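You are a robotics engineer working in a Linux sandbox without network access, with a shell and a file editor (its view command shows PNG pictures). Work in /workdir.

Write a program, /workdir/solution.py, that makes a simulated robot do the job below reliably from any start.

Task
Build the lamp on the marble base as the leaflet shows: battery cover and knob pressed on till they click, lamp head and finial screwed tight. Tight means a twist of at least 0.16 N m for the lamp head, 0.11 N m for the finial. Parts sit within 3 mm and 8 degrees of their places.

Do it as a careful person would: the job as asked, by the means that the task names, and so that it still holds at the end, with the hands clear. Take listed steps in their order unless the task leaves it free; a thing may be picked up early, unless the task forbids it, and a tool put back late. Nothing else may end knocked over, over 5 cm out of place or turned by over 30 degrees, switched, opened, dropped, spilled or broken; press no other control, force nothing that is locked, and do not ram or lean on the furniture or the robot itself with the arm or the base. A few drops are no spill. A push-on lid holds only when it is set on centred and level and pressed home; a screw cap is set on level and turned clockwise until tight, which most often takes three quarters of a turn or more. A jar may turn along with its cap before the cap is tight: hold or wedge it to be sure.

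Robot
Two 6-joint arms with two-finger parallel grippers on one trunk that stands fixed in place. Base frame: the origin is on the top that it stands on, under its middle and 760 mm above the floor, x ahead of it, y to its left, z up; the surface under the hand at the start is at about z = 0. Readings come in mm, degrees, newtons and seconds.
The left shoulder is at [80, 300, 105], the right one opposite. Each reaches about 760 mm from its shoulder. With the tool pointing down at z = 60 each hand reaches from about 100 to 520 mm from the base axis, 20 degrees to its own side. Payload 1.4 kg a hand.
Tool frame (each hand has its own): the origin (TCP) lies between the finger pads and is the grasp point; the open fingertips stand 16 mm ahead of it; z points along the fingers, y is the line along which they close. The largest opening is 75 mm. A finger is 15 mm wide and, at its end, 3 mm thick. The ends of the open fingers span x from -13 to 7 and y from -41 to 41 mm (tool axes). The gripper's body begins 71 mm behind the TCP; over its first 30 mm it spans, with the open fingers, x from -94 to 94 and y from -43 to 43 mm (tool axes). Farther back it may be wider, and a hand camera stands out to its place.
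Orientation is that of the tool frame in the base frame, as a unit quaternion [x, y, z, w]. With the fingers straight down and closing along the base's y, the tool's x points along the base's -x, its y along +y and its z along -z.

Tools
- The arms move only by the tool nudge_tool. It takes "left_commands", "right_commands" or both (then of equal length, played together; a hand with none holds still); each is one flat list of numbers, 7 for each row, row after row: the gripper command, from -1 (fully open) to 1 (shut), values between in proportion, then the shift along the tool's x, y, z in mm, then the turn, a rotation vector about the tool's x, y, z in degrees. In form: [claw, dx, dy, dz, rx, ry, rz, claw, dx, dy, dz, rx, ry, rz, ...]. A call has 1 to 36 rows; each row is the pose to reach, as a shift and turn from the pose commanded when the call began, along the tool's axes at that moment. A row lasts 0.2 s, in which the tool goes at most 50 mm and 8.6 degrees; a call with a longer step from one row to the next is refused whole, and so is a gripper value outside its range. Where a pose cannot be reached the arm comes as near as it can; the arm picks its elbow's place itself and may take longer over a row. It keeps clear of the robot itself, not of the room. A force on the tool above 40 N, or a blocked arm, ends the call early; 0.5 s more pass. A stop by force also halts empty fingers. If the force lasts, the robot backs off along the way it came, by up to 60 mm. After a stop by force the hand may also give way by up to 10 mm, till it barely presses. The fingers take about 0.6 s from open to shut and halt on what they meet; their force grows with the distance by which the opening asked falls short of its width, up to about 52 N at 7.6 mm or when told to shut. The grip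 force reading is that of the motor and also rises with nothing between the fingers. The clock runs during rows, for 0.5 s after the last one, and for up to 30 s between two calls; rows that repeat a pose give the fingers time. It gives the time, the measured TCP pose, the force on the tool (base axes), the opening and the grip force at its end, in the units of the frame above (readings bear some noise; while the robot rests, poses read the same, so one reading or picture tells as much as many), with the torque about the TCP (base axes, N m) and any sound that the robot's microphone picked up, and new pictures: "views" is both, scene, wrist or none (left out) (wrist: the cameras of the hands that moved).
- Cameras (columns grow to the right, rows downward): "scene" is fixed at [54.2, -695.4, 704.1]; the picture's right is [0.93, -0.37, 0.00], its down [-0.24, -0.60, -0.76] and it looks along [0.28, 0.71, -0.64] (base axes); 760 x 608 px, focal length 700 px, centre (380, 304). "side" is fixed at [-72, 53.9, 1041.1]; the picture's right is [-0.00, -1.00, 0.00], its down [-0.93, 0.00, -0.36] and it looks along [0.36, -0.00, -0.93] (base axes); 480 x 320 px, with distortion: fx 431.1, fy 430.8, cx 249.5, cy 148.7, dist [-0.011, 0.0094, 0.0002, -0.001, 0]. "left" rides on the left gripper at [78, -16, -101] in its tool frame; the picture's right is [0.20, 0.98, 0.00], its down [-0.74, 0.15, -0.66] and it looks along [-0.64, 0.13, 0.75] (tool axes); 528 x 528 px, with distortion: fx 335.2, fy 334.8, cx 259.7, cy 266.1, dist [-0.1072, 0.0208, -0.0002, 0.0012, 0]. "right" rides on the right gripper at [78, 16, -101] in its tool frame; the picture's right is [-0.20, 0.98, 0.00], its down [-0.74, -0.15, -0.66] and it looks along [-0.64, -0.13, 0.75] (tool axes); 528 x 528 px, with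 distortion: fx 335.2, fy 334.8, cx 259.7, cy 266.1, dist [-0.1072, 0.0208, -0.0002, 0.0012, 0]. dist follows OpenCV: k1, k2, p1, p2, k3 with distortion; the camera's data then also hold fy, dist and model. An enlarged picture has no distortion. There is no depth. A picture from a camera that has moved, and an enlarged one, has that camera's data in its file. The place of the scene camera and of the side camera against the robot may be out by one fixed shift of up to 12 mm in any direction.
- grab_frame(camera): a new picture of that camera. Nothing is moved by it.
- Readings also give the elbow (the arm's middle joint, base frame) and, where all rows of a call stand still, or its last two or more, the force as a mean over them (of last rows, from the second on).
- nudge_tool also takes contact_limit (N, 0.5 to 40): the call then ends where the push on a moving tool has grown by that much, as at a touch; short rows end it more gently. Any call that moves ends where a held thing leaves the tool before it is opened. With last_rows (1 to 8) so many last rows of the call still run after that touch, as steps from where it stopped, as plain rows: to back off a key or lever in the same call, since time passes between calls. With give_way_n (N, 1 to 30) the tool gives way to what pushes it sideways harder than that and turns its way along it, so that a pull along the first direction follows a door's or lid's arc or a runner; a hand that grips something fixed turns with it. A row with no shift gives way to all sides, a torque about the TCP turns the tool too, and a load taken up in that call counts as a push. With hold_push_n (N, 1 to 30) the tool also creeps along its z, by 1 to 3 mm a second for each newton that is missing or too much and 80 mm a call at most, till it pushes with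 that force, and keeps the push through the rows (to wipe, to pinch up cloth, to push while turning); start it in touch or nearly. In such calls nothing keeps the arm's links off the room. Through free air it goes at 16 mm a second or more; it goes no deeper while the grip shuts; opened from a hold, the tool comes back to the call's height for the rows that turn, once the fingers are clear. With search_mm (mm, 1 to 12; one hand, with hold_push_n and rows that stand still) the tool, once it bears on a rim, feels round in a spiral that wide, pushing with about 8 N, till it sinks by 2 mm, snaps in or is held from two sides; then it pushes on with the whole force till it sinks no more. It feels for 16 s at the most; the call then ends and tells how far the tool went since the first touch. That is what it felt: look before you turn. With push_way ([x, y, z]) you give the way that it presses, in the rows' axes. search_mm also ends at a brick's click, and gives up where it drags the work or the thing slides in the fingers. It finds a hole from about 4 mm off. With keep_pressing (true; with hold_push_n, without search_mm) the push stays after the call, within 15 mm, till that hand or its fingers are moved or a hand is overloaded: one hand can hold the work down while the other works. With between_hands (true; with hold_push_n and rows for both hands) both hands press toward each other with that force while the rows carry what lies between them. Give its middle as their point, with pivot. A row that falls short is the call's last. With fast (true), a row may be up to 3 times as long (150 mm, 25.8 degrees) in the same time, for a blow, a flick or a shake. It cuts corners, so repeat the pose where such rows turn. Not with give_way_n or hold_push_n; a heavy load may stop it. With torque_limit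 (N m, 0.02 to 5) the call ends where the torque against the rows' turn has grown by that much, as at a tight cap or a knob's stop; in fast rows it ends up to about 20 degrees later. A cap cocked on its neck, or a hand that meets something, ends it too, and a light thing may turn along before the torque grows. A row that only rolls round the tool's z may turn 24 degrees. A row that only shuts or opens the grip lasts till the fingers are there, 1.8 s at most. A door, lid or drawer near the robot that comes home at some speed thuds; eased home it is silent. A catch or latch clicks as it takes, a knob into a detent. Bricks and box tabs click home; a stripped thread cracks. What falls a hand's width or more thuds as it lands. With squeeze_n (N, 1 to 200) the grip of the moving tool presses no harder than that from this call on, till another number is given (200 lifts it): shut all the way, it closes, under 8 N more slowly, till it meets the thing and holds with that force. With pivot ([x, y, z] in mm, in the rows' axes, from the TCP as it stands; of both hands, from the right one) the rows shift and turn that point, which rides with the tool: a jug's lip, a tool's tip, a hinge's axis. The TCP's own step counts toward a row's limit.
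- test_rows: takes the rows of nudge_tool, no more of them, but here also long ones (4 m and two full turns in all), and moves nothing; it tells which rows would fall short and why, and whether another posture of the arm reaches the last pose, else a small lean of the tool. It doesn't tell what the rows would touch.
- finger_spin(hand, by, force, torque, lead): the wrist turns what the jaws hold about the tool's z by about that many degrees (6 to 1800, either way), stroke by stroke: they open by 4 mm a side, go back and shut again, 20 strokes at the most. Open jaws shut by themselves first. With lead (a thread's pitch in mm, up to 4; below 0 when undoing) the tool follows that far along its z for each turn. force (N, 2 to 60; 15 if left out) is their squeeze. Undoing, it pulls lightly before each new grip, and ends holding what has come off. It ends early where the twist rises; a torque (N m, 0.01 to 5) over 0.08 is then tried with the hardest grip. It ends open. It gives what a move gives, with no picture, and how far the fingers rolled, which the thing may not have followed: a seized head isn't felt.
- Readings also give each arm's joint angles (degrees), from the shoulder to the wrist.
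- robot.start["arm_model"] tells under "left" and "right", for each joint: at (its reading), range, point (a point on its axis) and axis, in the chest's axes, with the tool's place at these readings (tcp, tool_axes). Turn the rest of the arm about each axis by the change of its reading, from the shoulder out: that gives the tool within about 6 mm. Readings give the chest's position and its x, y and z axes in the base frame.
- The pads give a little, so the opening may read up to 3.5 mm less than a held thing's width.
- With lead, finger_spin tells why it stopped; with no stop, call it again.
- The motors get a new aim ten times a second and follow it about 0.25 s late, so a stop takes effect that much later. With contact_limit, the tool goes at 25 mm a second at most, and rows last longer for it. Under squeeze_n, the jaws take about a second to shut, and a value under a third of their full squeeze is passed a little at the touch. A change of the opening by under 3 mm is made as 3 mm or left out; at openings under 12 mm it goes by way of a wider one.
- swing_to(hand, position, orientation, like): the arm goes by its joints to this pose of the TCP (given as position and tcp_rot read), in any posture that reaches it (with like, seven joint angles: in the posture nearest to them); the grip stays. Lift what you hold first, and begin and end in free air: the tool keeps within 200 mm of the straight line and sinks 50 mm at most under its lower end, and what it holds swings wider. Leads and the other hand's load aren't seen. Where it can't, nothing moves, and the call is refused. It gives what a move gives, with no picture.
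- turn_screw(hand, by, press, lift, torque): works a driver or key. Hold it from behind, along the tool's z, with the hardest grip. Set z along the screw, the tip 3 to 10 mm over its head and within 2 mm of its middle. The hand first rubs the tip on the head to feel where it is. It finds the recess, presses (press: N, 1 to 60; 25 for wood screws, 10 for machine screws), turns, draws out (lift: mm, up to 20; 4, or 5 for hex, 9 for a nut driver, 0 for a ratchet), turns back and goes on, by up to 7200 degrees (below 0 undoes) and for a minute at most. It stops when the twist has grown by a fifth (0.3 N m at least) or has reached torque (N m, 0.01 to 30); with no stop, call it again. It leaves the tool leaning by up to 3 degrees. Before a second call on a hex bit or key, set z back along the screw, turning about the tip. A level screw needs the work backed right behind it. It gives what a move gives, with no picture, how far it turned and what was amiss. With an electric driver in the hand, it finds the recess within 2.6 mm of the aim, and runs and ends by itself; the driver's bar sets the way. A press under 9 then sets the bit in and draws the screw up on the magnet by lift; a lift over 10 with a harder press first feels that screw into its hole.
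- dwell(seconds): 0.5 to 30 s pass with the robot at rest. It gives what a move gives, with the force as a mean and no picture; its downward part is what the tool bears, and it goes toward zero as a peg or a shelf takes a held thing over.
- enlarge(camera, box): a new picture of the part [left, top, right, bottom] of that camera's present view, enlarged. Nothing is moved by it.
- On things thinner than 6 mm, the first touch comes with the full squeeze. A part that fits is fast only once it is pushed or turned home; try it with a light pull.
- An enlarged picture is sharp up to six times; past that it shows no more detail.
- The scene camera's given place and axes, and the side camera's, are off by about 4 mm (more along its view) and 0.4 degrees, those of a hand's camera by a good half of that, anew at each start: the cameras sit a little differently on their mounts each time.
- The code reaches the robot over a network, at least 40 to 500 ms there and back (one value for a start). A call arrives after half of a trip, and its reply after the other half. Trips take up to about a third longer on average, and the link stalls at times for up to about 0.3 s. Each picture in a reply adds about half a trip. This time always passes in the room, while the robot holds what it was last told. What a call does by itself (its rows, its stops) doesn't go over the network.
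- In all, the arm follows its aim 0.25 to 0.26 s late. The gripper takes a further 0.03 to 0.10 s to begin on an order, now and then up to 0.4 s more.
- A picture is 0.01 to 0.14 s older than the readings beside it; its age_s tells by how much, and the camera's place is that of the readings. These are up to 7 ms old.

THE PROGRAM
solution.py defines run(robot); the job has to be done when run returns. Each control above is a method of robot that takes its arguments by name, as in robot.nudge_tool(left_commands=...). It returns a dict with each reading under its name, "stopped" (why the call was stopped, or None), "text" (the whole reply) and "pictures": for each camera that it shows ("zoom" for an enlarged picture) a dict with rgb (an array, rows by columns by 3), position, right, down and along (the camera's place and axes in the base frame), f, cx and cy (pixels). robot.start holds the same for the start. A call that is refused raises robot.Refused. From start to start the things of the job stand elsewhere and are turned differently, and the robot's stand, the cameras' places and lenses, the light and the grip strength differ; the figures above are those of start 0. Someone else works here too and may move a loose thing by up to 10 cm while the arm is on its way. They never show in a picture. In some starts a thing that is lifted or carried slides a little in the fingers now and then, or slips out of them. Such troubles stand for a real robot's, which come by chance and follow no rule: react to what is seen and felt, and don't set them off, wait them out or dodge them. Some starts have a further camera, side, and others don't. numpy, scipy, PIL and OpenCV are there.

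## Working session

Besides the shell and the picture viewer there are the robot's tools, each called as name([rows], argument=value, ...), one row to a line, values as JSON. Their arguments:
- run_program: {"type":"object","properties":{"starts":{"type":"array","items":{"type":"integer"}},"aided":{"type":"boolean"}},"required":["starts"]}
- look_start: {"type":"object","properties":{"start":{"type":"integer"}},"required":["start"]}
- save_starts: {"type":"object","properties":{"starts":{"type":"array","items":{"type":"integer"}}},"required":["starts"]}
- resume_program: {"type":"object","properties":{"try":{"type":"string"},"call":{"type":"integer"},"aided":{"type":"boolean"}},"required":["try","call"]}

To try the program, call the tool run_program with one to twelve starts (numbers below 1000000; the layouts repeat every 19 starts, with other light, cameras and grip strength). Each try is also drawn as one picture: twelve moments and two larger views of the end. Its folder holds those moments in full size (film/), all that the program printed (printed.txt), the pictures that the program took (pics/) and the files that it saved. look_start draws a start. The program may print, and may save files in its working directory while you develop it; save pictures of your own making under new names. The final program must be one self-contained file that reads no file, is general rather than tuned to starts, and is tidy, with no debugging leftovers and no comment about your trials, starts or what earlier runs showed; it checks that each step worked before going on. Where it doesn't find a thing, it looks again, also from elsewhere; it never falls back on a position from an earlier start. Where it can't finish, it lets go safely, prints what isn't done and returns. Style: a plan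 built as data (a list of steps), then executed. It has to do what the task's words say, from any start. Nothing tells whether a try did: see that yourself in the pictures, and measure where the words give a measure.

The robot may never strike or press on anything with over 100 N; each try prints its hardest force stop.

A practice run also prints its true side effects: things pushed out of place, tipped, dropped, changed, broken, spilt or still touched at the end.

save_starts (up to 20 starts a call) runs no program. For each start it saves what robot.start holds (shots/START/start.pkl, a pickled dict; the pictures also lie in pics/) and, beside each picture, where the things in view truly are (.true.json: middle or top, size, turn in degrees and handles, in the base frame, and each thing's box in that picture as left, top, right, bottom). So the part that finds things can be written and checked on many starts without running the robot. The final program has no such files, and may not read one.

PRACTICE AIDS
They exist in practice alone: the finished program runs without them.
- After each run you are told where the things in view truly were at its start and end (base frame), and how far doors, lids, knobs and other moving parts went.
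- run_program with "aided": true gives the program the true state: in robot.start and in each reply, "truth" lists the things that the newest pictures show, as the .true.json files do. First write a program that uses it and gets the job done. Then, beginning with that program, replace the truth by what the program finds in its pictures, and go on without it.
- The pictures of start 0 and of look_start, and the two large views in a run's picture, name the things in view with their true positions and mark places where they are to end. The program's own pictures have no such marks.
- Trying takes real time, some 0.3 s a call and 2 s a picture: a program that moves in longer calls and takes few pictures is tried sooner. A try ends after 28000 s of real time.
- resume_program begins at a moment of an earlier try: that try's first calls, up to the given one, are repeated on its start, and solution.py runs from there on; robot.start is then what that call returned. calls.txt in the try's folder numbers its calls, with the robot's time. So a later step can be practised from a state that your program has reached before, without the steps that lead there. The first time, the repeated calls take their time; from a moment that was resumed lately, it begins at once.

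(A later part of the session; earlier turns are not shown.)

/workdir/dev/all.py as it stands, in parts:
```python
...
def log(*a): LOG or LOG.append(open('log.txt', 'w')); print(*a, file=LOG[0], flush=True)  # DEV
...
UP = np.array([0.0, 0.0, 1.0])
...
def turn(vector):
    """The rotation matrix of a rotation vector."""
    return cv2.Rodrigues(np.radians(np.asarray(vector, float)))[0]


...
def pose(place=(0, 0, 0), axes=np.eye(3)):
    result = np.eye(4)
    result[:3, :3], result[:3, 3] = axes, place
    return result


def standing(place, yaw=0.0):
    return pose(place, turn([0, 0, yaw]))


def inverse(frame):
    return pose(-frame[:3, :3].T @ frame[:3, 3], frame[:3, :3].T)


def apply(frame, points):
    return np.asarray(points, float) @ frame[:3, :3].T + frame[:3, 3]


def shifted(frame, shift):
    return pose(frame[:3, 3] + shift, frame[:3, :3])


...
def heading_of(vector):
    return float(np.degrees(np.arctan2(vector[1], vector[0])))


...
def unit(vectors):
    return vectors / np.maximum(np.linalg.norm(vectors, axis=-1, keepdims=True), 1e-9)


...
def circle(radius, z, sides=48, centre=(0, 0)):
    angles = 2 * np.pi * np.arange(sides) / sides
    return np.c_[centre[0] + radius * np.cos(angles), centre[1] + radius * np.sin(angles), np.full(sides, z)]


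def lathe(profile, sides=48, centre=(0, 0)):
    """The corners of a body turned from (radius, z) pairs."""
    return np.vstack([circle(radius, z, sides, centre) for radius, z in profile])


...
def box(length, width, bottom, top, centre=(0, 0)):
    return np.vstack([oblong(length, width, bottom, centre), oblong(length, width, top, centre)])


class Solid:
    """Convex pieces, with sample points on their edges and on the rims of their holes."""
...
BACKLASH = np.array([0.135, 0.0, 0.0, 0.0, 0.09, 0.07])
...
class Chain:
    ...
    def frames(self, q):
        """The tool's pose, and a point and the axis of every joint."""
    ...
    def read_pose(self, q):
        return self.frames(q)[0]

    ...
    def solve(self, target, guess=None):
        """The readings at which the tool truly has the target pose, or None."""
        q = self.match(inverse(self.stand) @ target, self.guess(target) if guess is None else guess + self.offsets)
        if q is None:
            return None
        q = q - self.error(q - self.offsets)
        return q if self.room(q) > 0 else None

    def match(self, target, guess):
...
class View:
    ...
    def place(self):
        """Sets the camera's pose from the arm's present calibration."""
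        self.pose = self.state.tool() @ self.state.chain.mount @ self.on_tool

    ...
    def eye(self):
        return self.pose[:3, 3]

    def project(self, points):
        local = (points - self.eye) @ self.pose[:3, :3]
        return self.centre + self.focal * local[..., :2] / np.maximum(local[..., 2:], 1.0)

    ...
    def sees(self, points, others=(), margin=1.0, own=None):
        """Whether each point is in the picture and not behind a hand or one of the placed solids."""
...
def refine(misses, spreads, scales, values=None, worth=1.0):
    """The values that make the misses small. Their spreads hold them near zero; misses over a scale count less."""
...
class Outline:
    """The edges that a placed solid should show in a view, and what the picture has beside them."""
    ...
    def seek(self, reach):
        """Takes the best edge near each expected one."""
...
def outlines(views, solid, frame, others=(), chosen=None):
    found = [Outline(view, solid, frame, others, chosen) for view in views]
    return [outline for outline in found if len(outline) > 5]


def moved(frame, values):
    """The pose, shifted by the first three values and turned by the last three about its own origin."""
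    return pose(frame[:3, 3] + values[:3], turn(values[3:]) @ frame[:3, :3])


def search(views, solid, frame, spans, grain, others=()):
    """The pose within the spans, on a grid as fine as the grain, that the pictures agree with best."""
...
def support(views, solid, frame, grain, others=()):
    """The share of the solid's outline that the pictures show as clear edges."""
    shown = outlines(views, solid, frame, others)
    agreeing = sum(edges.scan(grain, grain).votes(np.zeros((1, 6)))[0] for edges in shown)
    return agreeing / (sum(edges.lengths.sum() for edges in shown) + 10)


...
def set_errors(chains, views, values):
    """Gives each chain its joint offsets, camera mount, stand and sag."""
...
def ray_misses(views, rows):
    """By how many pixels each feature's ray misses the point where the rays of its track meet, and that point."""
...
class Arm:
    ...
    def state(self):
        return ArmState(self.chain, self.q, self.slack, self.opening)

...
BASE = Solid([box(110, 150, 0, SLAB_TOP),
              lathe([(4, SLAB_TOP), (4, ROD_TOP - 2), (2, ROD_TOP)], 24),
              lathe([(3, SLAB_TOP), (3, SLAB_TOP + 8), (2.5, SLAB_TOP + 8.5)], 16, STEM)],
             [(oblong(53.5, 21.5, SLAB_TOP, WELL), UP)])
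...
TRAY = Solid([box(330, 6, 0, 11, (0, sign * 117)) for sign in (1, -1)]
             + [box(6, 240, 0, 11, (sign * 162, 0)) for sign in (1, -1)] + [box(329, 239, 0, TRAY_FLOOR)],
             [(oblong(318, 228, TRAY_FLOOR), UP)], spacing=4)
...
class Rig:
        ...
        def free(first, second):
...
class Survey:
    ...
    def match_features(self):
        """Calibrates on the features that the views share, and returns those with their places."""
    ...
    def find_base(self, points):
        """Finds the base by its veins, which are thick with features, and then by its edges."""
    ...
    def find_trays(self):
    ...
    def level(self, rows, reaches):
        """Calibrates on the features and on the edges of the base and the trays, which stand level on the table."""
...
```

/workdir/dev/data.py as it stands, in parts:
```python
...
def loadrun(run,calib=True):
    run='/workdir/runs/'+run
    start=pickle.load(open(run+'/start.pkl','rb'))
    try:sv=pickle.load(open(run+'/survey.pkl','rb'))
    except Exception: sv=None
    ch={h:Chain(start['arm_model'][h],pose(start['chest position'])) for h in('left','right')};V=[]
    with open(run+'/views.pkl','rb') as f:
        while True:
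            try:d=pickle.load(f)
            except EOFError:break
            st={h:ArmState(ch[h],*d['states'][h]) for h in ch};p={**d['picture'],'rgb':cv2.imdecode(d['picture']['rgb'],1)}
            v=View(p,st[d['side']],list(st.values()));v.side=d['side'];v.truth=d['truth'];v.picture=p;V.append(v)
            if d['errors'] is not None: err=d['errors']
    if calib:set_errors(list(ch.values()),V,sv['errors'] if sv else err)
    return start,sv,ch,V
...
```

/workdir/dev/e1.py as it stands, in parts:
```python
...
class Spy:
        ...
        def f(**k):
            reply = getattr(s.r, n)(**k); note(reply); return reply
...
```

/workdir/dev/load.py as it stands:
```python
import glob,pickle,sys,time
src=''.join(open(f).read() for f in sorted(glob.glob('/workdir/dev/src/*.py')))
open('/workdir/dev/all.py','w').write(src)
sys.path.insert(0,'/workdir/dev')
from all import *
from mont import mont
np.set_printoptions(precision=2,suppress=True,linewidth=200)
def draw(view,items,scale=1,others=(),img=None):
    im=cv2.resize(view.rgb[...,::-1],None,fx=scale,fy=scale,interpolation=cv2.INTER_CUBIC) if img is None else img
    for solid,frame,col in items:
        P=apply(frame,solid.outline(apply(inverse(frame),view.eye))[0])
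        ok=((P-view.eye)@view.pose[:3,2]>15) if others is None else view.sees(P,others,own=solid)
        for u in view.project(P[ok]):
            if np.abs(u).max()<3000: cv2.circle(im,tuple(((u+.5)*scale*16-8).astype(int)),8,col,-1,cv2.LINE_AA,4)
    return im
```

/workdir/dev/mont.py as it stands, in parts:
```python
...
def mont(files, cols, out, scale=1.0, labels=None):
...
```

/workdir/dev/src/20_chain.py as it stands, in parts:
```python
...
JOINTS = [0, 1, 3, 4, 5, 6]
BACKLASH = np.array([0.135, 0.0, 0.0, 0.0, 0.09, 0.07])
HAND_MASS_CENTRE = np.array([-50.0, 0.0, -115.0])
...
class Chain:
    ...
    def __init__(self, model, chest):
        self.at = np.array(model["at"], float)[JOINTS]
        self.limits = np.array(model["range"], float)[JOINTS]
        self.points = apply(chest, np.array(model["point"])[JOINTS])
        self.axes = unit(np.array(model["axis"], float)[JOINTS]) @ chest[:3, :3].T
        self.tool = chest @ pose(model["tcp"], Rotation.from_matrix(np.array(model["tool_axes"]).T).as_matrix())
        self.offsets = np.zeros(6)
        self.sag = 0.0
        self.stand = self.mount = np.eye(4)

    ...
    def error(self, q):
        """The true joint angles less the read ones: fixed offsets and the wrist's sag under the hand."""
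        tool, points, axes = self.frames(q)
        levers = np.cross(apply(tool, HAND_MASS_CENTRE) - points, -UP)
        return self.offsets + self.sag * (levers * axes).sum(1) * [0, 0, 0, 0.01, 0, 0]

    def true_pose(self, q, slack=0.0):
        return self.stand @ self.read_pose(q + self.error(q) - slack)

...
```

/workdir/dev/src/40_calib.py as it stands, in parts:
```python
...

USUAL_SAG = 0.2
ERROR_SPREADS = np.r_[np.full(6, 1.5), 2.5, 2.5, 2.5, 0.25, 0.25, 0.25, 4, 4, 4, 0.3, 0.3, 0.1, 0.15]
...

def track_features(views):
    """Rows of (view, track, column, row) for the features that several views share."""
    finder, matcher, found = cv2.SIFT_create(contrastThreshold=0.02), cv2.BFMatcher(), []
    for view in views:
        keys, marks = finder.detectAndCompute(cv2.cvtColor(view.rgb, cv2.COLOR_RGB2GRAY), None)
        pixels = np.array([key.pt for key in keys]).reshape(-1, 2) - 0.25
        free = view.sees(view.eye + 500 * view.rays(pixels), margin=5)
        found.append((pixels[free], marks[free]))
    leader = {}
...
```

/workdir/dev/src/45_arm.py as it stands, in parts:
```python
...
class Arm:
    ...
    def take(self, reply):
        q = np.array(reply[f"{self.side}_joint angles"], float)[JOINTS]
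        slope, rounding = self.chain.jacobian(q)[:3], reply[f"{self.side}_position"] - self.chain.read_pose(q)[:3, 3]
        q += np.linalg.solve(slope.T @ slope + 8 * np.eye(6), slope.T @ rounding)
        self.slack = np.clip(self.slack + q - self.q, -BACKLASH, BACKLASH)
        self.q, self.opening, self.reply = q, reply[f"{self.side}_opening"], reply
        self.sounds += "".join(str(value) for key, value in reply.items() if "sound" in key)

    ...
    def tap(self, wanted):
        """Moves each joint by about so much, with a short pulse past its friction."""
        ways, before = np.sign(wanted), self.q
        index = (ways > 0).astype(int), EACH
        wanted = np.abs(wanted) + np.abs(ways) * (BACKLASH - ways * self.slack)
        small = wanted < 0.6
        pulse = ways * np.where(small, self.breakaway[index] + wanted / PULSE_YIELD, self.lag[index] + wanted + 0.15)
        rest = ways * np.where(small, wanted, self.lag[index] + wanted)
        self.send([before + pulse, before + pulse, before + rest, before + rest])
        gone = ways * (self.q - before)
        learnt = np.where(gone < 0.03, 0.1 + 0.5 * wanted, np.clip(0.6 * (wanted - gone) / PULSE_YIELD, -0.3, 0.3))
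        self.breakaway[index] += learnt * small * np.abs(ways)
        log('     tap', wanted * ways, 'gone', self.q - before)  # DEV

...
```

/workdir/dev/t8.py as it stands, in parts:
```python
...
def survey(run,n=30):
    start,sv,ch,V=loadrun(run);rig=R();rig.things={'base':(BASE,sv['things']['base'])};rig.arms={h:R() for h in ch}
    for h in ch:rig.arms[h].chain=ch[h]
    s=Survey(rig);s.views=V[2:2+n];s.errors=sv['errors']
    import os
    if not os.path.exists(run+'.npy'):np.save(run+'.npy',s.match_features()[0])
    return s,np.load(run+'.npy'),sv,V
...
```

```bash
cd /workdir/dev && cat > t10.py <<'EOF'
from t8 import *
def grav(chain,q):
    tool,P,Ax=chain.frames(q)
    M=[(1,1.24,(P[1]+P[2])/2),(2,0.85,(P[2]+P[3])/2),(3,.46,(P[3]+P[4])/2),(4,.35,P[5]),(5,.55,apply(tool,[-42,0,-90]))]
    return np.array([sum(np.cross(c-P[j],[0,0,-9.81*m])@Ax[j] for l,m,c in M if l>=j)/1000 for j in range(6)])
run=sys.argv[1]
s,rows,sv,V=survey(run);err,T=pickle.load(open(run+'.pkl','rb'));V=s.views;set_errors(s.chains,V,err)
rows=rows[rows[:,1]%2==0]
names=['base','left tray','right tray'];O=[[o.seek(2.5) for o in outlines(V,BASE if n=='base' else TRAY,T[n])] for n in names]
for os_ in O:
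    for o in os_:
        k=np.flatnonzero(o.strength>.3*o.lengths)[::4]
        for a in('points','pixels','normals','pixel_size','found','strength'):setattr(o,a,getattr(o,a)[k])
prev={}
for v in V:
    c=v.state.chain;v.g=grav(c,v.state.q);v.k=int(v.side=='right');v.dir=v.state.slack/np.maximum(BACKLASH,1e-9)
    d=np.sign(v.state.q-prev.get(v.k,c.at));prev[v.k]=v.state.q;v.dir=np.where(BACKLASH>0,v.dir,d);v.f0,v.c0=v.focal.copy(),v.centre.copy()
    _,v.P,v.A=c.frames(v.state.q)
groups=dict(off=[1.5]*6,mount=[2.5]*3+[.25]*3,stand=[4,4,4,.4,.4,.1],g=[.3]*6,dir=[.1]*6,sc=[1]*6,sq=[1]*6,lens=[1,2,2,.001,.001,.001],pts=[1.5]*18,axs=[.2]*18)
off=np.cumsum([0]+[len(g) for g in groups.values()]);N=off[-1]
def misses(x):
    for v in V:
        y=x[v.k*N:(v.k+1)*N];y={n:y[off[i]:off[i+1]] for i,n in enumerate(groups)};c=v.state.chain;d=np.radians(v.state.q-[20,0,90,70,90,0])
        q=v.state.q-v.state.slack+y['off']+y['g']*v.g+y['dir']*v.dir+y['sc']*d+y['sq']*d*d
        p0,a0=c.points,c.axes;c.points=p0+y['pts'].reshape(6,3);c.axes=unit(a0+np.radians(y['axs'].reshape(6,3)))
        B=pose(p0[0]);v.pose=moved(B,y['stand'])@inverse(B)@c.read_pose(q)@moved(np.eye(4),y['mount'])@v.on_tool;c.points,c.axes=p0,a0
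        v.focal=v.f0*(1+y['lens'][0]/100);v.centre=v.c0+y['lens'][1:3]
    out=[ray_misses(V,rows)[0].ravel()]
    for k,n in enumerate(names):
        d=x[2*N+3*k:2*N+3*k+3];F=moved(T[n],np.r_[d[:2],0,0,0,d[2]]);out+=[o.misses(F) for o in O[k]]
    return np.concatenate(out)
worth=np.r_[np.ones(rows.shape[0]*3),np.concatenate([o.strength for os_ in O for o in os_])*.8]*.2
x0=np.zeros(2*N+9)
for k in(0,1):x0[k*N:k*N+18]=err[19*k:19*k+18]
for use in([],['g'],['dir'],['lens'],['sc'],['pts'],['axs'],['g','dir','lens'],['g','dir','sc','sq'],['g','dir','pts','axs']):
    per=np.concatenate([np.array(g)*(n in use+['off','mount','stand']) for n,g in groups.items()]);sp=np.r_[per,per,[20,20,3]*3];free=sp>0
    def mf(z):
        x=np.zeros(len(sp));x[free]=z;return misses(x)
    z=refine(mf,sp[free],[2,1,.7,.7],x0[free],worth);m=mf(z);x=np.zeros(len(sp));x[free]=z;n=rows.shape[0]*3
    print(run,use,'sift',np.median(np.linalg.norm(m[:n].reshape(-1,3),axis=1)).round(3),'edge',np.median(np.abs(m[n:])).round(3),'base',T['base'][:2,3]+x[2*N:2*N+2])
    if len(use)==3 or use in(['pts'],['lens']):
        for k in(0,1):print('    ',*[f'{n} {x[k*N+off[i]:k*N+off[i+1]]}' for i,n in enumerate(groups) if n in use+['stand']][:4])
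EOF
export OMP_NUM_THREADS=1 OPENBLAS_NUM_THREADS=1; (python3 t10.py 009_start2 > a.txt &  python3 t10.py 009_start0 > b.txt; wait); cat a.txt b.txt | cut -c1-260
```

```text
009_start2 [] sift 0.607 edge 0.71 base [401.09  71.89]
009_start2 ['g'] sift 0.523 edge 0.701 base [400.79  71.77]
009_start2 ['dir'] sift 0.446 edge 0.63 base [401.22  71.81]
009_start2 ['lens'] sift 0.617 edge 0.716 base [401.07  71.78]
     stand [-0.08  0.89  0.55  0.28 -0.64  0.  ] lens [-0.18 -0.13 -0.09  0.    0.    0.  ]
     stand [ 0.13 -0.93  0.69 -0.51 -0.52 -0.  ] lens [ 0.16 -0.77 -0.96  0.    0.    0.  ]
009_start2 ['sc'] sift 0.528 edge 0.707 base [401.4   72.68]
009_start2 ['pts'] sift 0.522 edge 0.707 base [401.35  72.01]
     stand [-0.13  0.79  1.19  0.32 -0.56  0.  ] pts [ 0.52  0.15  0.   -0.09  0.    0.87  0.95 -0.01  0.21 -0.49  0.01 -1.61  0.    0.9  -0.74 -0.05  0.01  0.  ]
     stand [ 0.15 -0.85  0.44 -0.6  -0.44 -0.  ] pts [ 0.9   0.5  -0.   -1.28 -0.01  0.03  0.34  0.    0.32 -1.88 -0.02 -0.77  0.01 -0.62  0.21  1.28 -0.32 -0.03]
009_start2 ['axs'] sift 0.442 edge 0.653 base [400.83  71.76]
009_start2 ['g', 'dir', 'lens'] sift 0.373 edge 0.622 base [401.15  71.88]
     stand [-0.13  1.59  2.68  0.13 -0.63  0.  ] g [ 0.    0.02  0.44 -0.    0.56  0.02] dir [-0.06 -0.06 -0.01  0.03 -0.03 -0.03] lens [ 0.24 -0.42 -0.26  0.    0.    0.  ]
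     stand [ 0.17 -1.63  1.76 -0.41 -0.45 -0.  ] g [ 0.   -0.02  0.28 -0.05  0.06  0.02] dir [-0.08 -0.02 -0.03  0.   -0.05 -0.02] lens [ 0.06 -0.47 -1.63  0.    0.    0.  ]
009_start2 ['g', 'dir', 'sc', 'sq'] sift 0.299 edge 0.61 base [401.66  73.1 ]
009_start2 ['g', 'dir', 'pts', 'axs'] sift 0.282 edge 0.59 base [400.86  72.32]
009_start0 [] sift 0.394 edge 0.681 base [409.12  44.3 ]
009_start0 ['g'] sift 0.365 edge 0.647 base [409.25  44.41]
009_start0 ['dir'] sift 0.326 edge 0.626 base [409.25  44.6 ]
009_start0 ['lens'] sift 0.381 edge 0.679 base [409.19  44.23]
     stand [-1.32  3.01 -1.56  0.05 -0.49 -0.  ] lens [ 0.25 -0.17  1.15  0.    0.    0.  ]
     stand [ 1.31 -2.99 -3.49 -0.13 -0.93 -0.  ] lens [-0.05 -0.48  0.4   0.    0.    0.  ]
009_start0 ['sc'] sift 0.38 edge 0.649 base [408.67  44.27]
009_start0 ['pts'] sift 0.376 edge 0.64 base [409.54  44.34]
     stand [-1.3   2.99 -0.67  0.12 -0.31 -0.  ] pts [ 0.26 -0.12  0.   -0.43  0.   -0.1   0.42 -0.    0.36 -0.95  0.01 -0.89 -0.    0.11 -0.4   0.77 -0.15 -0.  ]
     stand [ 1.26 -2.98 -2.22 -0.19 -0.81 -0.  ] pts [ 0.31 -0.14  0.   -0.62 -0.01 -0.92 -0.33 -0.    0.25  0.27  0.   -1.57  0.02 -0.7   0.63  0.42  0.28 -0.01]
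009_start0 ['axs'] sift 0.337 edge 0.629 base [408.96  44.67]
009_start0 ['g', 'dir', 'lens'] sift 0.275 edge 0.596 base [409.62  44.83]
     stand [-1.18  3.84  0.21 -0.03 -0.53 -0.  ] g [0.   0.01 0.33 0.05 0.56 0.01] dir [-0.03  0.01  0.02 -0.01 -0.03 -0.  ] lens [ 0.23 -0.07  0.26  0.    0.    0.  ]
     stand [ 1.12 -3.88 -0.69 -0.03 -0.9  -0.  ] g [0.   0.   0.2  0.32 0.39 0.01] dir [-0.05 -0.    0.02  0.01 -0.05 -0.02] lens [-0.06 -0.05 -0.4   0.    0.    0.  ]
009_start0 ['g', 'dir', 'sc', 'sq'] sift 0.259 edge 0.579 base [409.25  44.52]
009_start0 ['g', 'dir', 'pts', 'axs'] sift 0.26 edge 0.566 base [409.05  44.93]
```

```bash
cd /workdir/dev && python3 - <<'EOF'
p='/workdir/dev/src/20_chain.py';s=open(p).read()
s=s.replace("BACKLASH = np.array([0.135, 0.0, 0.0, 0.0, 0.09, 0.07])","USUAL_BACKLASH = np.array([0.18, 0.0, 0.0, 0.0, 0.13, 0.08])\nUSUAL_SAG = np.array([0.0, 0.0, 0.3, 0.15, 0.25, 0.0])")
s=s.replace("        self.sag = 0.0\n","        self.sag, self.backlash = USUAL_SAG, USUAL_BACKLASH\n")
s=s.replace("fixed offsets and the wrist's sag under the hand.","fixed offsets, and the sag under the hand's weight.")
s=s.replace("self.sag * (levers * axes).sum(1) * [0, 0, 0, 0.01, 0, 0]","self.sag * (levers * axes).sum(1) / 100")
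s=s.replace('''        return self.stand @ self.read_pose(q + self.error(q) - slack)''','''        """The tool's true pose; the slack, from -1 to 1, is where each joint stands in its backlash."""
        return self.stand @ self.read_pose(q + self.error(q) - slack * self.backlash)''')
open(p,'w').write(s)
p='/workdir/dev/src/45_arm.py';s=open(p).read()
s=s.replace("self.slack = np.clip(self.slack + q - self.q, -BACKLASH, BACKLASH)","self.slack = np.clip(self.slack + (q - self.q) / np.maximum(self.chain.backlash, 0.01), -1, 1)")
s=s.replace("np.abs(ways) * (BACKLASH - ways * self.slack)","np.abs(ways) * self.chain.backlash * (1 - ways * self.slack)")
open(p,'w').write(s)
p='/workdir/dev/src/40_calib.py';s=open(p).read()
i=s.index('USUAL_SAG');j=s.index('def track_features')
s=s[:i]+'''ERROR_SPREADS = np.r_[np.full(6, 1.8), np.full(3, 2.5), np.full(3, 0.25), np.full(3, 4.0), 0.3, 0.3, 0.1,
                      np.full(3, 0.12), np.full(3, 0.04)]


def set_errors(chains, views, values):
    """Gives each chain its joint offsets, camera mount, stand, sag and backlash."""
    for chain, own in zip(chains, values.reshape(len(chains), -1)):
        foot = pose(chain.points[0])
        chain.offsets = own[:6]
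        chain.mount = moved(np.eye(4), own[6:12])
        chain.stand = moved(foot, own[12:18]) @ inverse(foot)
        chain.sag = USUAL_SAG + np.r_[0, 0, own[18:21], 0]
        chain.backlash = USUAL_BACKLASH + np.r_[own[21], 0, 0, 0, own[22:24]]
    for view in views:
        view.place()


'''+s[j:]
open(p,'w').write(s)
p='/workdir/dev/data.py';s=open(p).read()
s=s.replace("            st={h:","            if run.split('/')[-1][:3]=='009':d['states']={h:(q,sl/np.maximum([.135,0,0,0,.09,.07],1e-9),o) for h,(q,sl,o) in d['states'].items()}\n            st={h:")
s=s.replace("    if calib:","    if run.split('/')[-1][:3]=='009':\n        import os;f='/workdir/dev/'+run.split('/')[-1]+'.new'\n        if os.path.exists(f):sv['errors'],sv['things']=pickle.load(open(f,'rb'))\n        else:sv['errors']=np.c_[sv['errors'].reshape(2,-1)[:,:18],np.zeros((2,6))].ravel()\n    if calib:")
open(p,'w').write(s)
EOF
cat > t9.py <<'EOF'
from t8 import *
A.log=print
for run in sys.argv[1:]:
    s,rows,sv,V=survey(run);s.level(rows,[4,2]);s.find_trays();s.level(rows,[2.5,1.5,1.5])
    pickle.dump((s.errors,{n:f for n,(_,f) in s.rig.things.items()}),open(run+'.new','wb'))
EOF
export OMP_NUM_THREADS=1 OPENBLAS_NUM_THREADS=1; (python3 t9.py 009_start2 > a.txt &  python3 t9.py 009_start0 009_start13 > b.txt; wait); tail -n 3 a.txt;  tail -n 3 b.txt; grep CLOSE ../runs/009_start0/log.txt | awk '{printf "%s %s %s;", $2,$3,$NF}'
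python3 - <<'EOF'
from data import *
start,sv,ch,V=loadrun('009_start0')
ims=[v.rgb[...,::-1] for v in V[32:]];print(len(ims))
mont(ims,10,'m.png',0.42,list(range(32,32+len(ims))))
EOF
```

```text
level 0.16352310193376296 0.8405924739228168 [(array([404.53,  68.01]), 3.5560375696680007), (array([352.98, 308.8 ]), 3.8759750200283234), (array([ 355.75, -178.63]), 1.2375426913967067)] 
 [[ 0.31  0.9  -0.19 -3.43 -0.33 -0.38  3.99 -2.54 -0.78  0.25 -0.02  0.03 -0.6   7.3   2.94  0.35  0.05 -0.    0.07 -0.04 -0.07 -0.01  0.06 -0.01]
 [-0.73  1.1  -1.59 -1.5  -1.87 -4.71 -0.97  0.18  0.23 -0.01 -0.14 -0.09  0.58 -7.25 -2.73 -0.06  0.1  -0.   -0.04 -0.2   0.03  0.    0.06  0.  ]]
level 0.15601677468257974 0.849365451812653 [(array([391.83, -87.73]), 7.527031813921747), (array([327.35, 146.63]), 6.818850022224461), (array([ 374.94, -327.35]), 7.092146531594565)] 
 [[-1.27  0.7  -0.49  1.26 -1.32  2.42 -2.06  0.59  3.04 -0.09 -0.26 -0.05  1.36  3.51 -1.7   0.14 -0.2   0.   -0.02 -0.1   0.05  0.01 -0.    0.02]
 [ 1.47  0.2  -0.09 -1.89  2.15 -0.96 -4.26  1.37  1.4  -0.03  0.11 -0.03 -1.39 -3.5   3.23 -0.06  0.35  0.   -0.13 -0.12  0.18 -0.03 -0.01  0.04]]
column foot 32;column foot 33;column foot 34;clear block 35;clear block 36;clear block 37;spacer ring 38;spacer ring 39;spacer ring 40;spacer ring 41;spacer ring 42;spacer ring 43;lamp base 44;lamp base 45;lamp base 46;lamp base 47;lamp base 48;lamp head 49;lamp head 50;lamp head 51;green block 52;green block 53;green block 54;red bead 55;red bead 56;red bead 57;amber block 58;amber block 59;amber block 60;spacer ring 61;spacer ring 62;spacer ring 63;dimmer knob 64;dimmer knob 65;finial [209. 66;diffuser tube 67;diffuser tube 68;diffuser tube 69;battery cover 70;battery cover 71;battery cover 72;battery pack 73;battery pack 74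;battery pack 75;lamp base 76;lamp base 77;lamp base 78;lampshade [417. 79;lampshade [417. 80;lampshade [417. 81;50
```

View /workdir/dev/m.png

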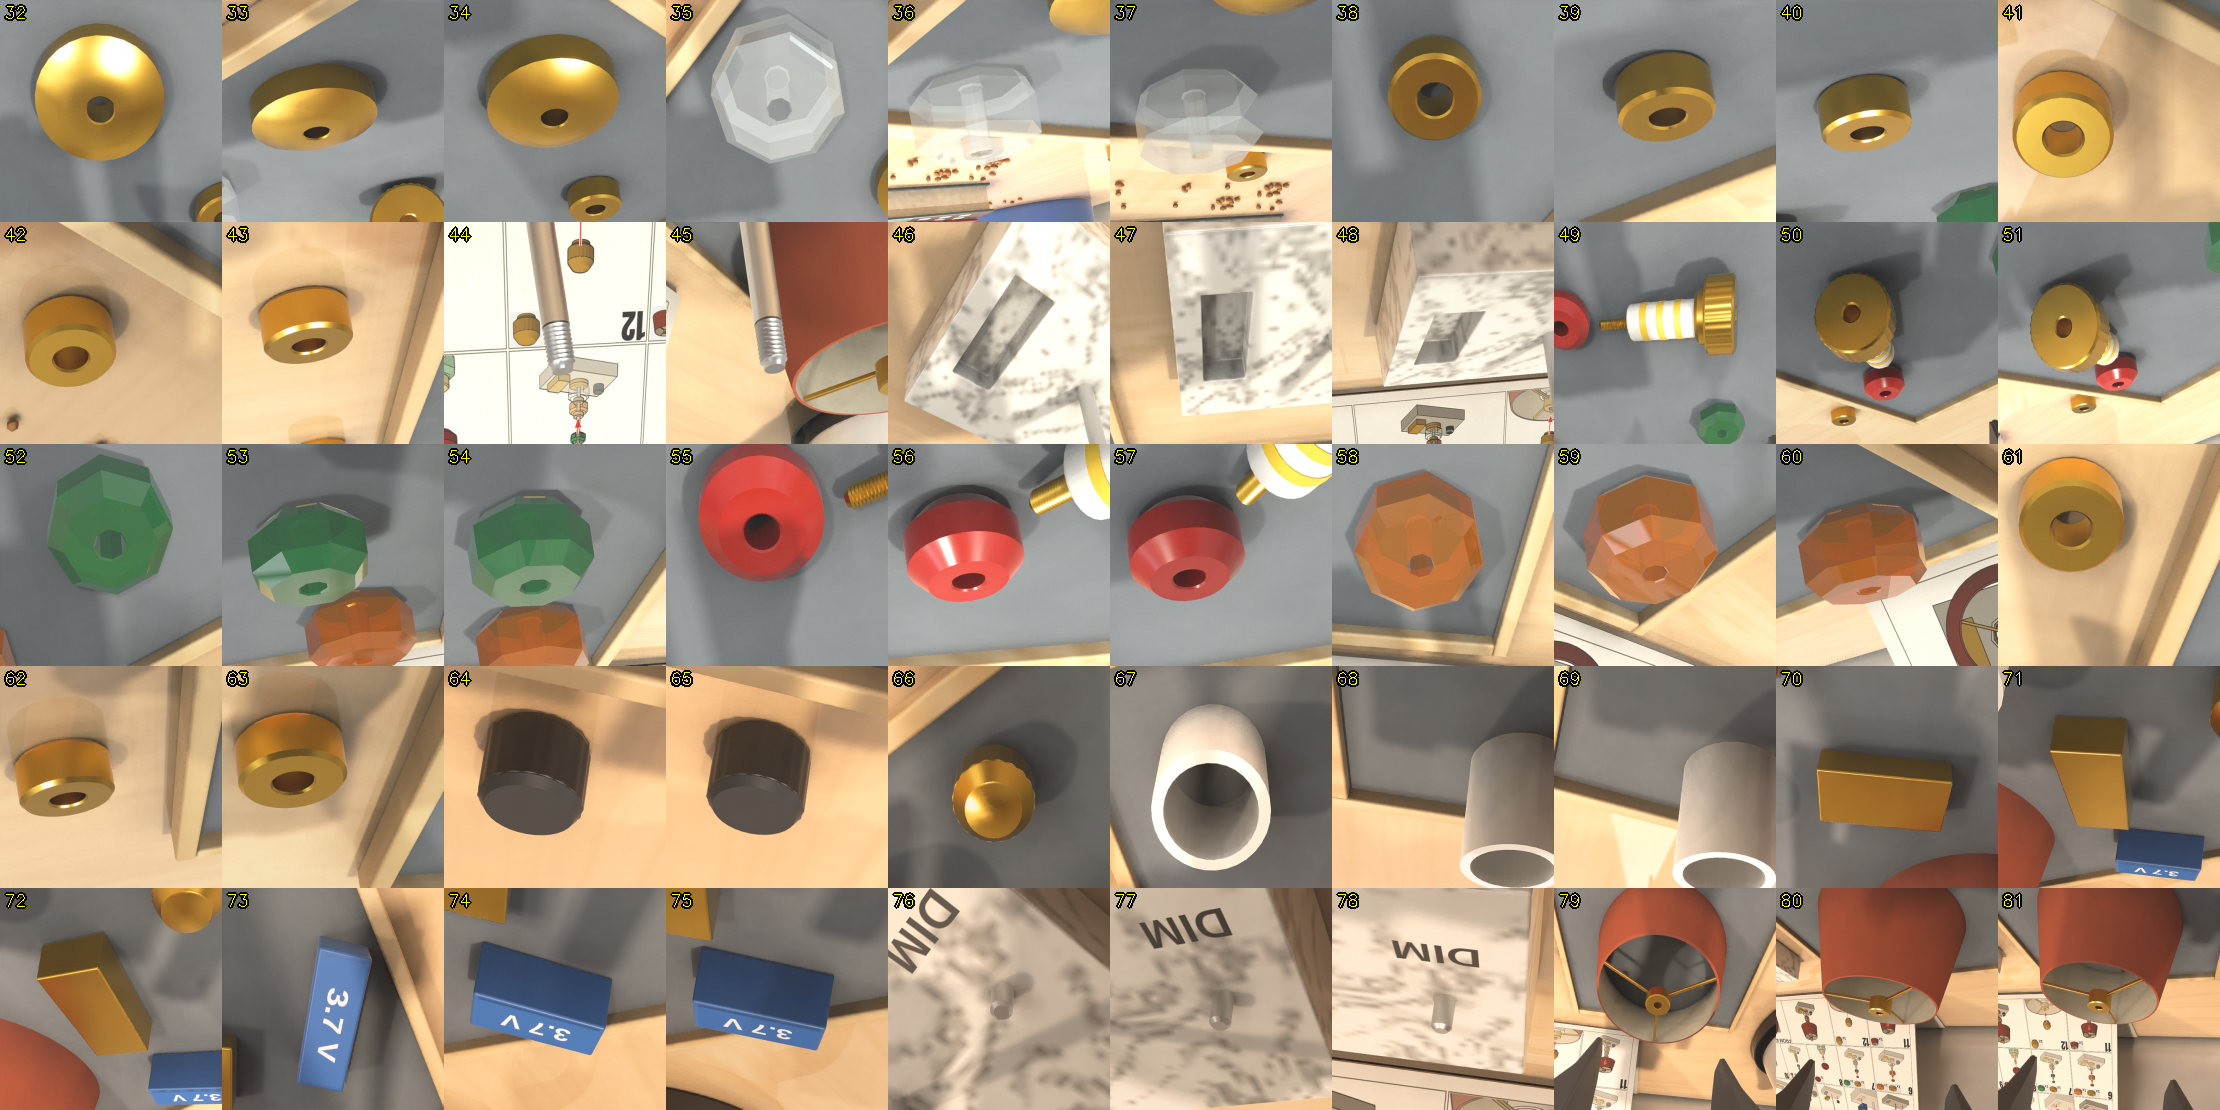

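```bash
cd /workdir/dev && cat > t9.py <<'EOF'
from t8 import *
A.log=print
for run in sys.argv[1:]:
    s,rows,sv,V=survey(run);A.track_features=lambda v:rows;s.errors=s.errors*0;rows,points=s.match_features();s.find_base(points)
    s.level(rows,[4,2]);s.find_trays();s.level(rows,[2.5,1.5,1.5])
    pickle.dump((s.errors,{n:f for n,(_,f) in s.rig.things.items()}),open(run+'.new','wb'))
EOF
export OMP_NUM_THREADS=1 OPENBLAS_NUM_THREADS=1; (python3 t9.py 009_start2 > a.txt &  python3 t9.py 009_start0 009_start13 > b.txt; wait); cat a.txt b.txt | grep -A2 -E "^level.*array.*array" | grep -v '^--'
```

```text
level 0.1577609677593748 0.6878497708833123 [(array([402.13,  71.05]), 4.367619786826197), (array([353.36, 304.47]), 4.248314514935019), (array([ 366.02, -176.39]), 1.3989038295606375)] 
 [[-0.31  0.74 -1.33 -2.18 -0.3  -0.39  1.99 -3.33 -1.25  0.04  0.11  0.03 -0.11  2.1   1.2   0.12 -0.58  0.    0.17 -0.3   0.25  0.02  0.    0.02]
 [-0.52  0.97 -1.96 -1.38 -1.79 -4.72 -2.78  0.09  1.48 -0.03 -0.04 -0.09  0.12 -2.1   0.79 -0.33 -0.6  -0.    0.02 -0.2   0.11  0.05  0.03  0.05]]
level 0.12437321405546803 0.6394892319345602 [(array([409.39,  44.14]), 5.066121424955473), (array([344.88, 272.2 ]), 4.611081563531039), (array([ 398.45, -194.22]), 4.955007188796143)] 
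 [[ 0.97  0.28 -0.71 -1.16 -0.29  1.19  1.05  1.77 -1.04 -0.23 -0.48 -0.04 -0.94  3.63  0.66 -0.02 -0.42 -0.    0.04 -0.23  0.17  0.   -0.01 -0.01]
 [-0.95  0.7  -0.3   1.47 -0.39 -1.01  0.03  0.39 -1.38  0.02 -0.15 -0.02  0.94 -3.63  0.07 -0.03 -0.75 -0.   -0.04  0.02  0.1   0.01  0.    0.03]]
level 0.1399715834701551 0.5828713547603488 [(array([388.97, -87.1 ]), 6.80521614498293), (array([329.66, 144.31]), 6.71748018122634), (array([ 384.87, -324.98]), 6.883558297878001)] 
 [[-1.19  0.9  -0.77  1.7  -1.32  2.41 -2.76  0.88  3.08 -0.01 -0.25 -0.05  1.34  1.95 -1.67  0.03 -0.72  0.   -0.14 -0.12 -0.01  0.02 -0.    0.04]
 [ 1.48 -0.07  0.2  -2.48  2.25 -0.91 -2.75  2.11  1.74  0.15 -0.07 -0.03 -1.32 -1.94  4.12  0.19 -0.38  0.    0.05 -0.23  0.09  0.   -0.01  0.03]]
```

```bash
cd /workdir/dev && cat > pfit2.py <<'EOF'
from data import *
from scipy.spatial import cKDTree
def pfit2(make,p0,spreads,views,reaches,chosen=None):
    p0=np.array(p0,float);sp=np.array(spreads,float);free=sp>0;n=free.sum();x=np.zeros(n);shift=np.zeros((len(views),2))
    def P(x):
        p=p0.copy();p[free]+=x;return p
    for reach in reaches:
        S,F=make(P(x));O=[(i,Outline(v,S,F,(),chosen)) for i,v in enumerate(views)];O=[(i,o.seek(reach)) for i,o in O if len(o)>5];W=np.concatenate([o.strength for i,o in O]);lv=max(reach/5,.08)
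        def miss(x):
            S2,F2=make(P(x));out=[];tree=cKDTree(apply(F2,S2.points))
            for i,o in O:
                d,k=tree.query(apply(F,o.points));out.append((((o.view.project(apply(F2,S2.points[k]))-o.pixels)*o.normals).sum(1)-o.found)*o.pixel_size)
            return np.concatenate(out)
        now=miss(x);J=np.array([(miss(x+.02*e)-now)/.02 for e in np.eye(n)]).T;J[np.abs(J)>4]=0
        K=np.zeros((len(now),2*len(views)));a=0
        for i,o in O:K[a:a+len(o),2*i:2*i+2]=o.normals;a+=len(o)
        J=np.c_[J,K];pr=np.r_[sp[free],np.full(K.shape[1],.05)];x0=np.r_[x,shift.ravel()];dx=np.zeros(len(pr))
        for k in range(4):
            r=now+J@dx;w=W/(lv**2+r**2);dx-=np.linalg.solve(J.T@(w[:,None]*J)+np.diag(1/pr**2),J.T@(w*r)+(x0+dx)/pr**2)
        x+=dx[:n];shift+=dx[n:].reshape(-1,2)
        for i,o in O:o.view.centre=o.view.centre+dx[n:].reshape(-1,2)[i]/np.median(o.pixel_size)
    print('   n',len(now),'med',np.median(np.abs(now)).round(3),'pose',P(x)[:6],'dims',P(x)[6:],'shift',np.abs(shift).max().round(2))
    return P(x)
def hole(r,z,sides=32):return [(circle(r,z,sides),UP)]
def octa(h,p):
    R,r,c,rh=p;return Solid([lathe([(r,0),(R,c),(R,h-c),(r,h)],8)],hole(rh,h,8),1)
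M={'column foot':(lambda p:Solid([lathe([(p[0],0),(p[0],p[1]),(17,p[2]),(11,p[3]),(5,p[4])])],hole(p[5],p[4]),1),[22,7,9.5,11.2,12,4.8]),
 'spacer ring':(lambda p:Solid([lathe([(p[0]-p[1],0),(p[0],p[1]),(p[0],p[2]-p[1]),(p[0]-p[1],p[2])])],hole(p[3],p[2]),1),[12,1.2,10,4.8]),
 'red bead':(lambda p:Solid([lathe([(p[1],0),(p[0],p[2]),(p[0],p[4]-p[2]),(p[1],p[4])])],hole(p[3],p[4]),1),[16,10,5,4.8,18]),
 'clear block':(lambda p:octa(26,p),[26,19,6,5]),'amber block':(lambda p:octa(24,p),[23,16,6,5]),'green block':(lambda p:octa(20,p),[19,12,5,5]),
 'dimmer knob':(lambda p:Solid([lathe([(p[0],0),(p[0],p[1]),(p[2],p[3])])],(),1),[12,15.5,10.5,17]),
 'diffuser tube':(lambda p:Solid([lathe([(p[0],0),(p[0],p[1])])],hole(p[2],p[1]),1),[19,42,15]),
 'battery cover':(lambda p:Solid([box(p[0],p[1],0,p[2])],(),1),[29,61,16]),'battery pack':(lambda p:Solid([box(p[0],p[1],0,p[2])],(),1),[20,52,22]),
 'lampshade':(lambda p:Solid([lathe([(p[0],0),(p[1],p[2])],64),lathe([(p[3],p[4]),(p[3],p[5])])],hole(p[6],p[5])+hole(p[7],p[2],64),1.5),[75,58,78,11,76,87,3.8,56]),
 'lamp head':(lambda p:Solid([lathe([(p[0],0),(p[0],p[1])]),lathe([(p[2],p[1]),(p[2],p[3])]),lathe([(p[4],p[3]),(p[4],p[5])]),lathe([(p[6],p[5]),(p[6],p[7])],24)],[(circle(p[8],0,32),-UP)],1),[20,16,14,22,10.5,62,3,82,4.5])}
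if __name__=='__main__':
    import re
    ims=[]
    for run in sys.argv[1:2]:
        start,sv,ch,V=loadrun(run);C={}
        for l in open(f'../runs/{run}/log.txt'):
            if m:=re.match(r'CLOSE (.*) \[(.*)\] (\d+)',l):C.setdefault((m[1],m[2]),[]).append(int(m[3]))
        for (name,c),idx in C.items():
            if name not in M:continue
            t=[t for t in sv['truth'] if t['name']==name and np.allclose(t['centre'],np.array(c.split(),float))][0];f,p0=M[name];vs=[V[i] for i in idx]
            if t['tilt']>0 and name!='lamp head':continue
            if name=='lamp head':
                ax=turn([0,0,t['yaw']])@turn([0,t['tilt'],0]);F=pose(t['centre']-41*ax[:,2],ax)
            else:F=standing([*t['centre'][:2],t['foot_top_z'][0]],t['yaw'])
            S=f(p0);sym='block' in name or 'batt' in name
            near=[v for v in V[2:32] if v.sees(F[None,:3,3],margin=20)[0]]
            if 'block' in name:F=max([search(near,S,moved(F,np.r_[x,y,0,0,0,a]),[5,5,0,0,0,0],1.5) for x in(0,8) for y in(-6,0) for a in(0,22.5)],key=lambda F:support(near,S,F,1.5))
            else:F=max([search(near,S,shifted(F,[x,y,0]),[5,5,0,0,0,0],1.5) for x in(0,8) for y in(-6,0)],key=lambda F:support(near,S,F,1.5))
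            F=search(vs,S,F,[3,3,2,0,0,4*sym],.7);print(name,t['centre'],t['yaw'],F[:3,3],heading_of(F[:3,0]))
            h=name=='lamp head'
            p=pfit2(lambda p:(f(p[6:]),moved(F,p[:6])),[0]*6+p0,[3,3,3,0,2*h,3*(sym or h)]+[1]*len(p0),vs,[2,1.5,1,1,.7,.5,.5])
            ims+=[draw(v,[(f(p[6:]),moved(F,p[:6]),G)]) for v in vs[:2]]
    mont(ims,7,'m.png',.6)
EOF
python3 pfit2.py 009_start0
```

```text
column foot [285.0, -199.0, 11.0] -108.0 [ 279.8 -204.3    6.4] -108.0
   n 771 med 0.051 pose [ 0.05 -0.11 -0.65  0.    0.    0.  ] dims [22.1   7.96  9.5  11.2  11.54  4.56] shift 0.58
clear block [306.0, -280.0, 18.0] -95.0 [ 299.3 -286.7    7.1] -96.44936956318475
   n 1475 med 0.066 pose [-0.2  -0.17 -0.3   0.    0.    0.72] dims [26.01 21.02  4.98  4.41] shift 0.22
spacer ring [321.0, -136.0, 10.0] -129.0 [ 316.5 -141.3    5.7] -129.0
   n 681 med 0.031 pose [ 0.3  -0.12 -0.12  0.    0.    0.  ] dims [12.06  1.02 10.15  4.8 ] shift 0.18
spacer ring [378.0, -343.0, 5.0] 149.0 [ 370.6 -351.8   -0.7] 149.0
   n 687 med 0.032 pose [-0.18  0.26  0.14  0.    0.    0.  ] dims [12.09  0.99 10.17  5.12] shift 0.14
lamp head [424.0, -219.0, 19.0] -23.0 [ 381.08 -211.53   28.22] 157.0
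   n 1096 med 0.145 pose [ 0.75  0.15  0.59  0.    0.88 -0.76] dims [19.67 15.48 13.9  21.28 10.19 61.5   2.75 81.78  4.59] shift 0.26
green block [433.0, -123.0, 15.0] 26.0 [ 429.3 -130.5    5.7] 25.999999999999996
   n 1179 med 0.032 pose [-0.36 -0.22  0.16  0.    0.   -0.48] dims [19.07 14.06  4.99  5.09] shift 0.74
red bead [477.0, -250.0, 14.0] 95.0 [ 471.1 -259.7    4.3] 95.0
   n 714 med 0.038 pose [0.18 0.18 0.08 0.   0.   0.  ] dims [16.14 11.1   5.01  4.69 18.08] shift 0.48
amber block [505.0, -103.0, 17.0] -84.0 [ 502.7 -111.3    5.7] -85.64002950714297
   n 1441 med 0.039 pose [-0.06  0.14 -0.18  0.    0.    0.65] dims [23.21 18.19  4.94  5.18] shift 0.83
spacer ring [510.0, -325.0, 5.0] 60.0 [ 502.6 -336.1    0. ] 59.99999999999999
   n 679 med 0.06 pose [0.17 0.39 0.06 0.   0.   0.  ] dims [12.06  0.99 10.06  5.08] shift 0.5
dimmer knob [202.0, 418.0, 9.0] -60.0 [206.3 417.9   0.7] -59.99999999999999
   n 386 med 0.084 pose [-0.54  5.64 -3.18  0.    0.    0.  ] dims [12.74 15.25 10.96 17.14] shift 0.2
diffuser tube [230.0, 194.0, 26.0] -84.0 [230.8 192.5   5.7] -84.0
   n 1170 med 0.098 pose [ 0.34 -0.14 -0.85  0.    0.    0.  ] dims [19.13 42.28 15.3 ] shift 0.03
battery cover [283.0, 280.0, 13.0] 151.0 [286.  277.1   5. ] 149.8724642644778
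   n 901 med 0.058 pose [-0.03  0.18  0.87  0.    0.   -0.09] dims [28.77 60.8  14.99] shift 0.29
battery pack [291.0, 356.0, 16.0] -123.0 [295.2 353.8   4.3] -124.2661400112437
   n 755 med 0.055 pose [ 0.26 -0.25  1.38  0.    0.    0.03] dims [20.   51.85 21.2 ] shift 0.23
lampshade [417.0, 283.0, 49.0] -84.0 [419.3 279.2   5. ] -84.0
   n 2348 med 0.419 pose [ 1.35 -0.32 -0.59  0.    0.    0.  ] dims [75.55 58.34 77.97 12.21 76.   86.33  3.64 57.72] shift 0.49
```

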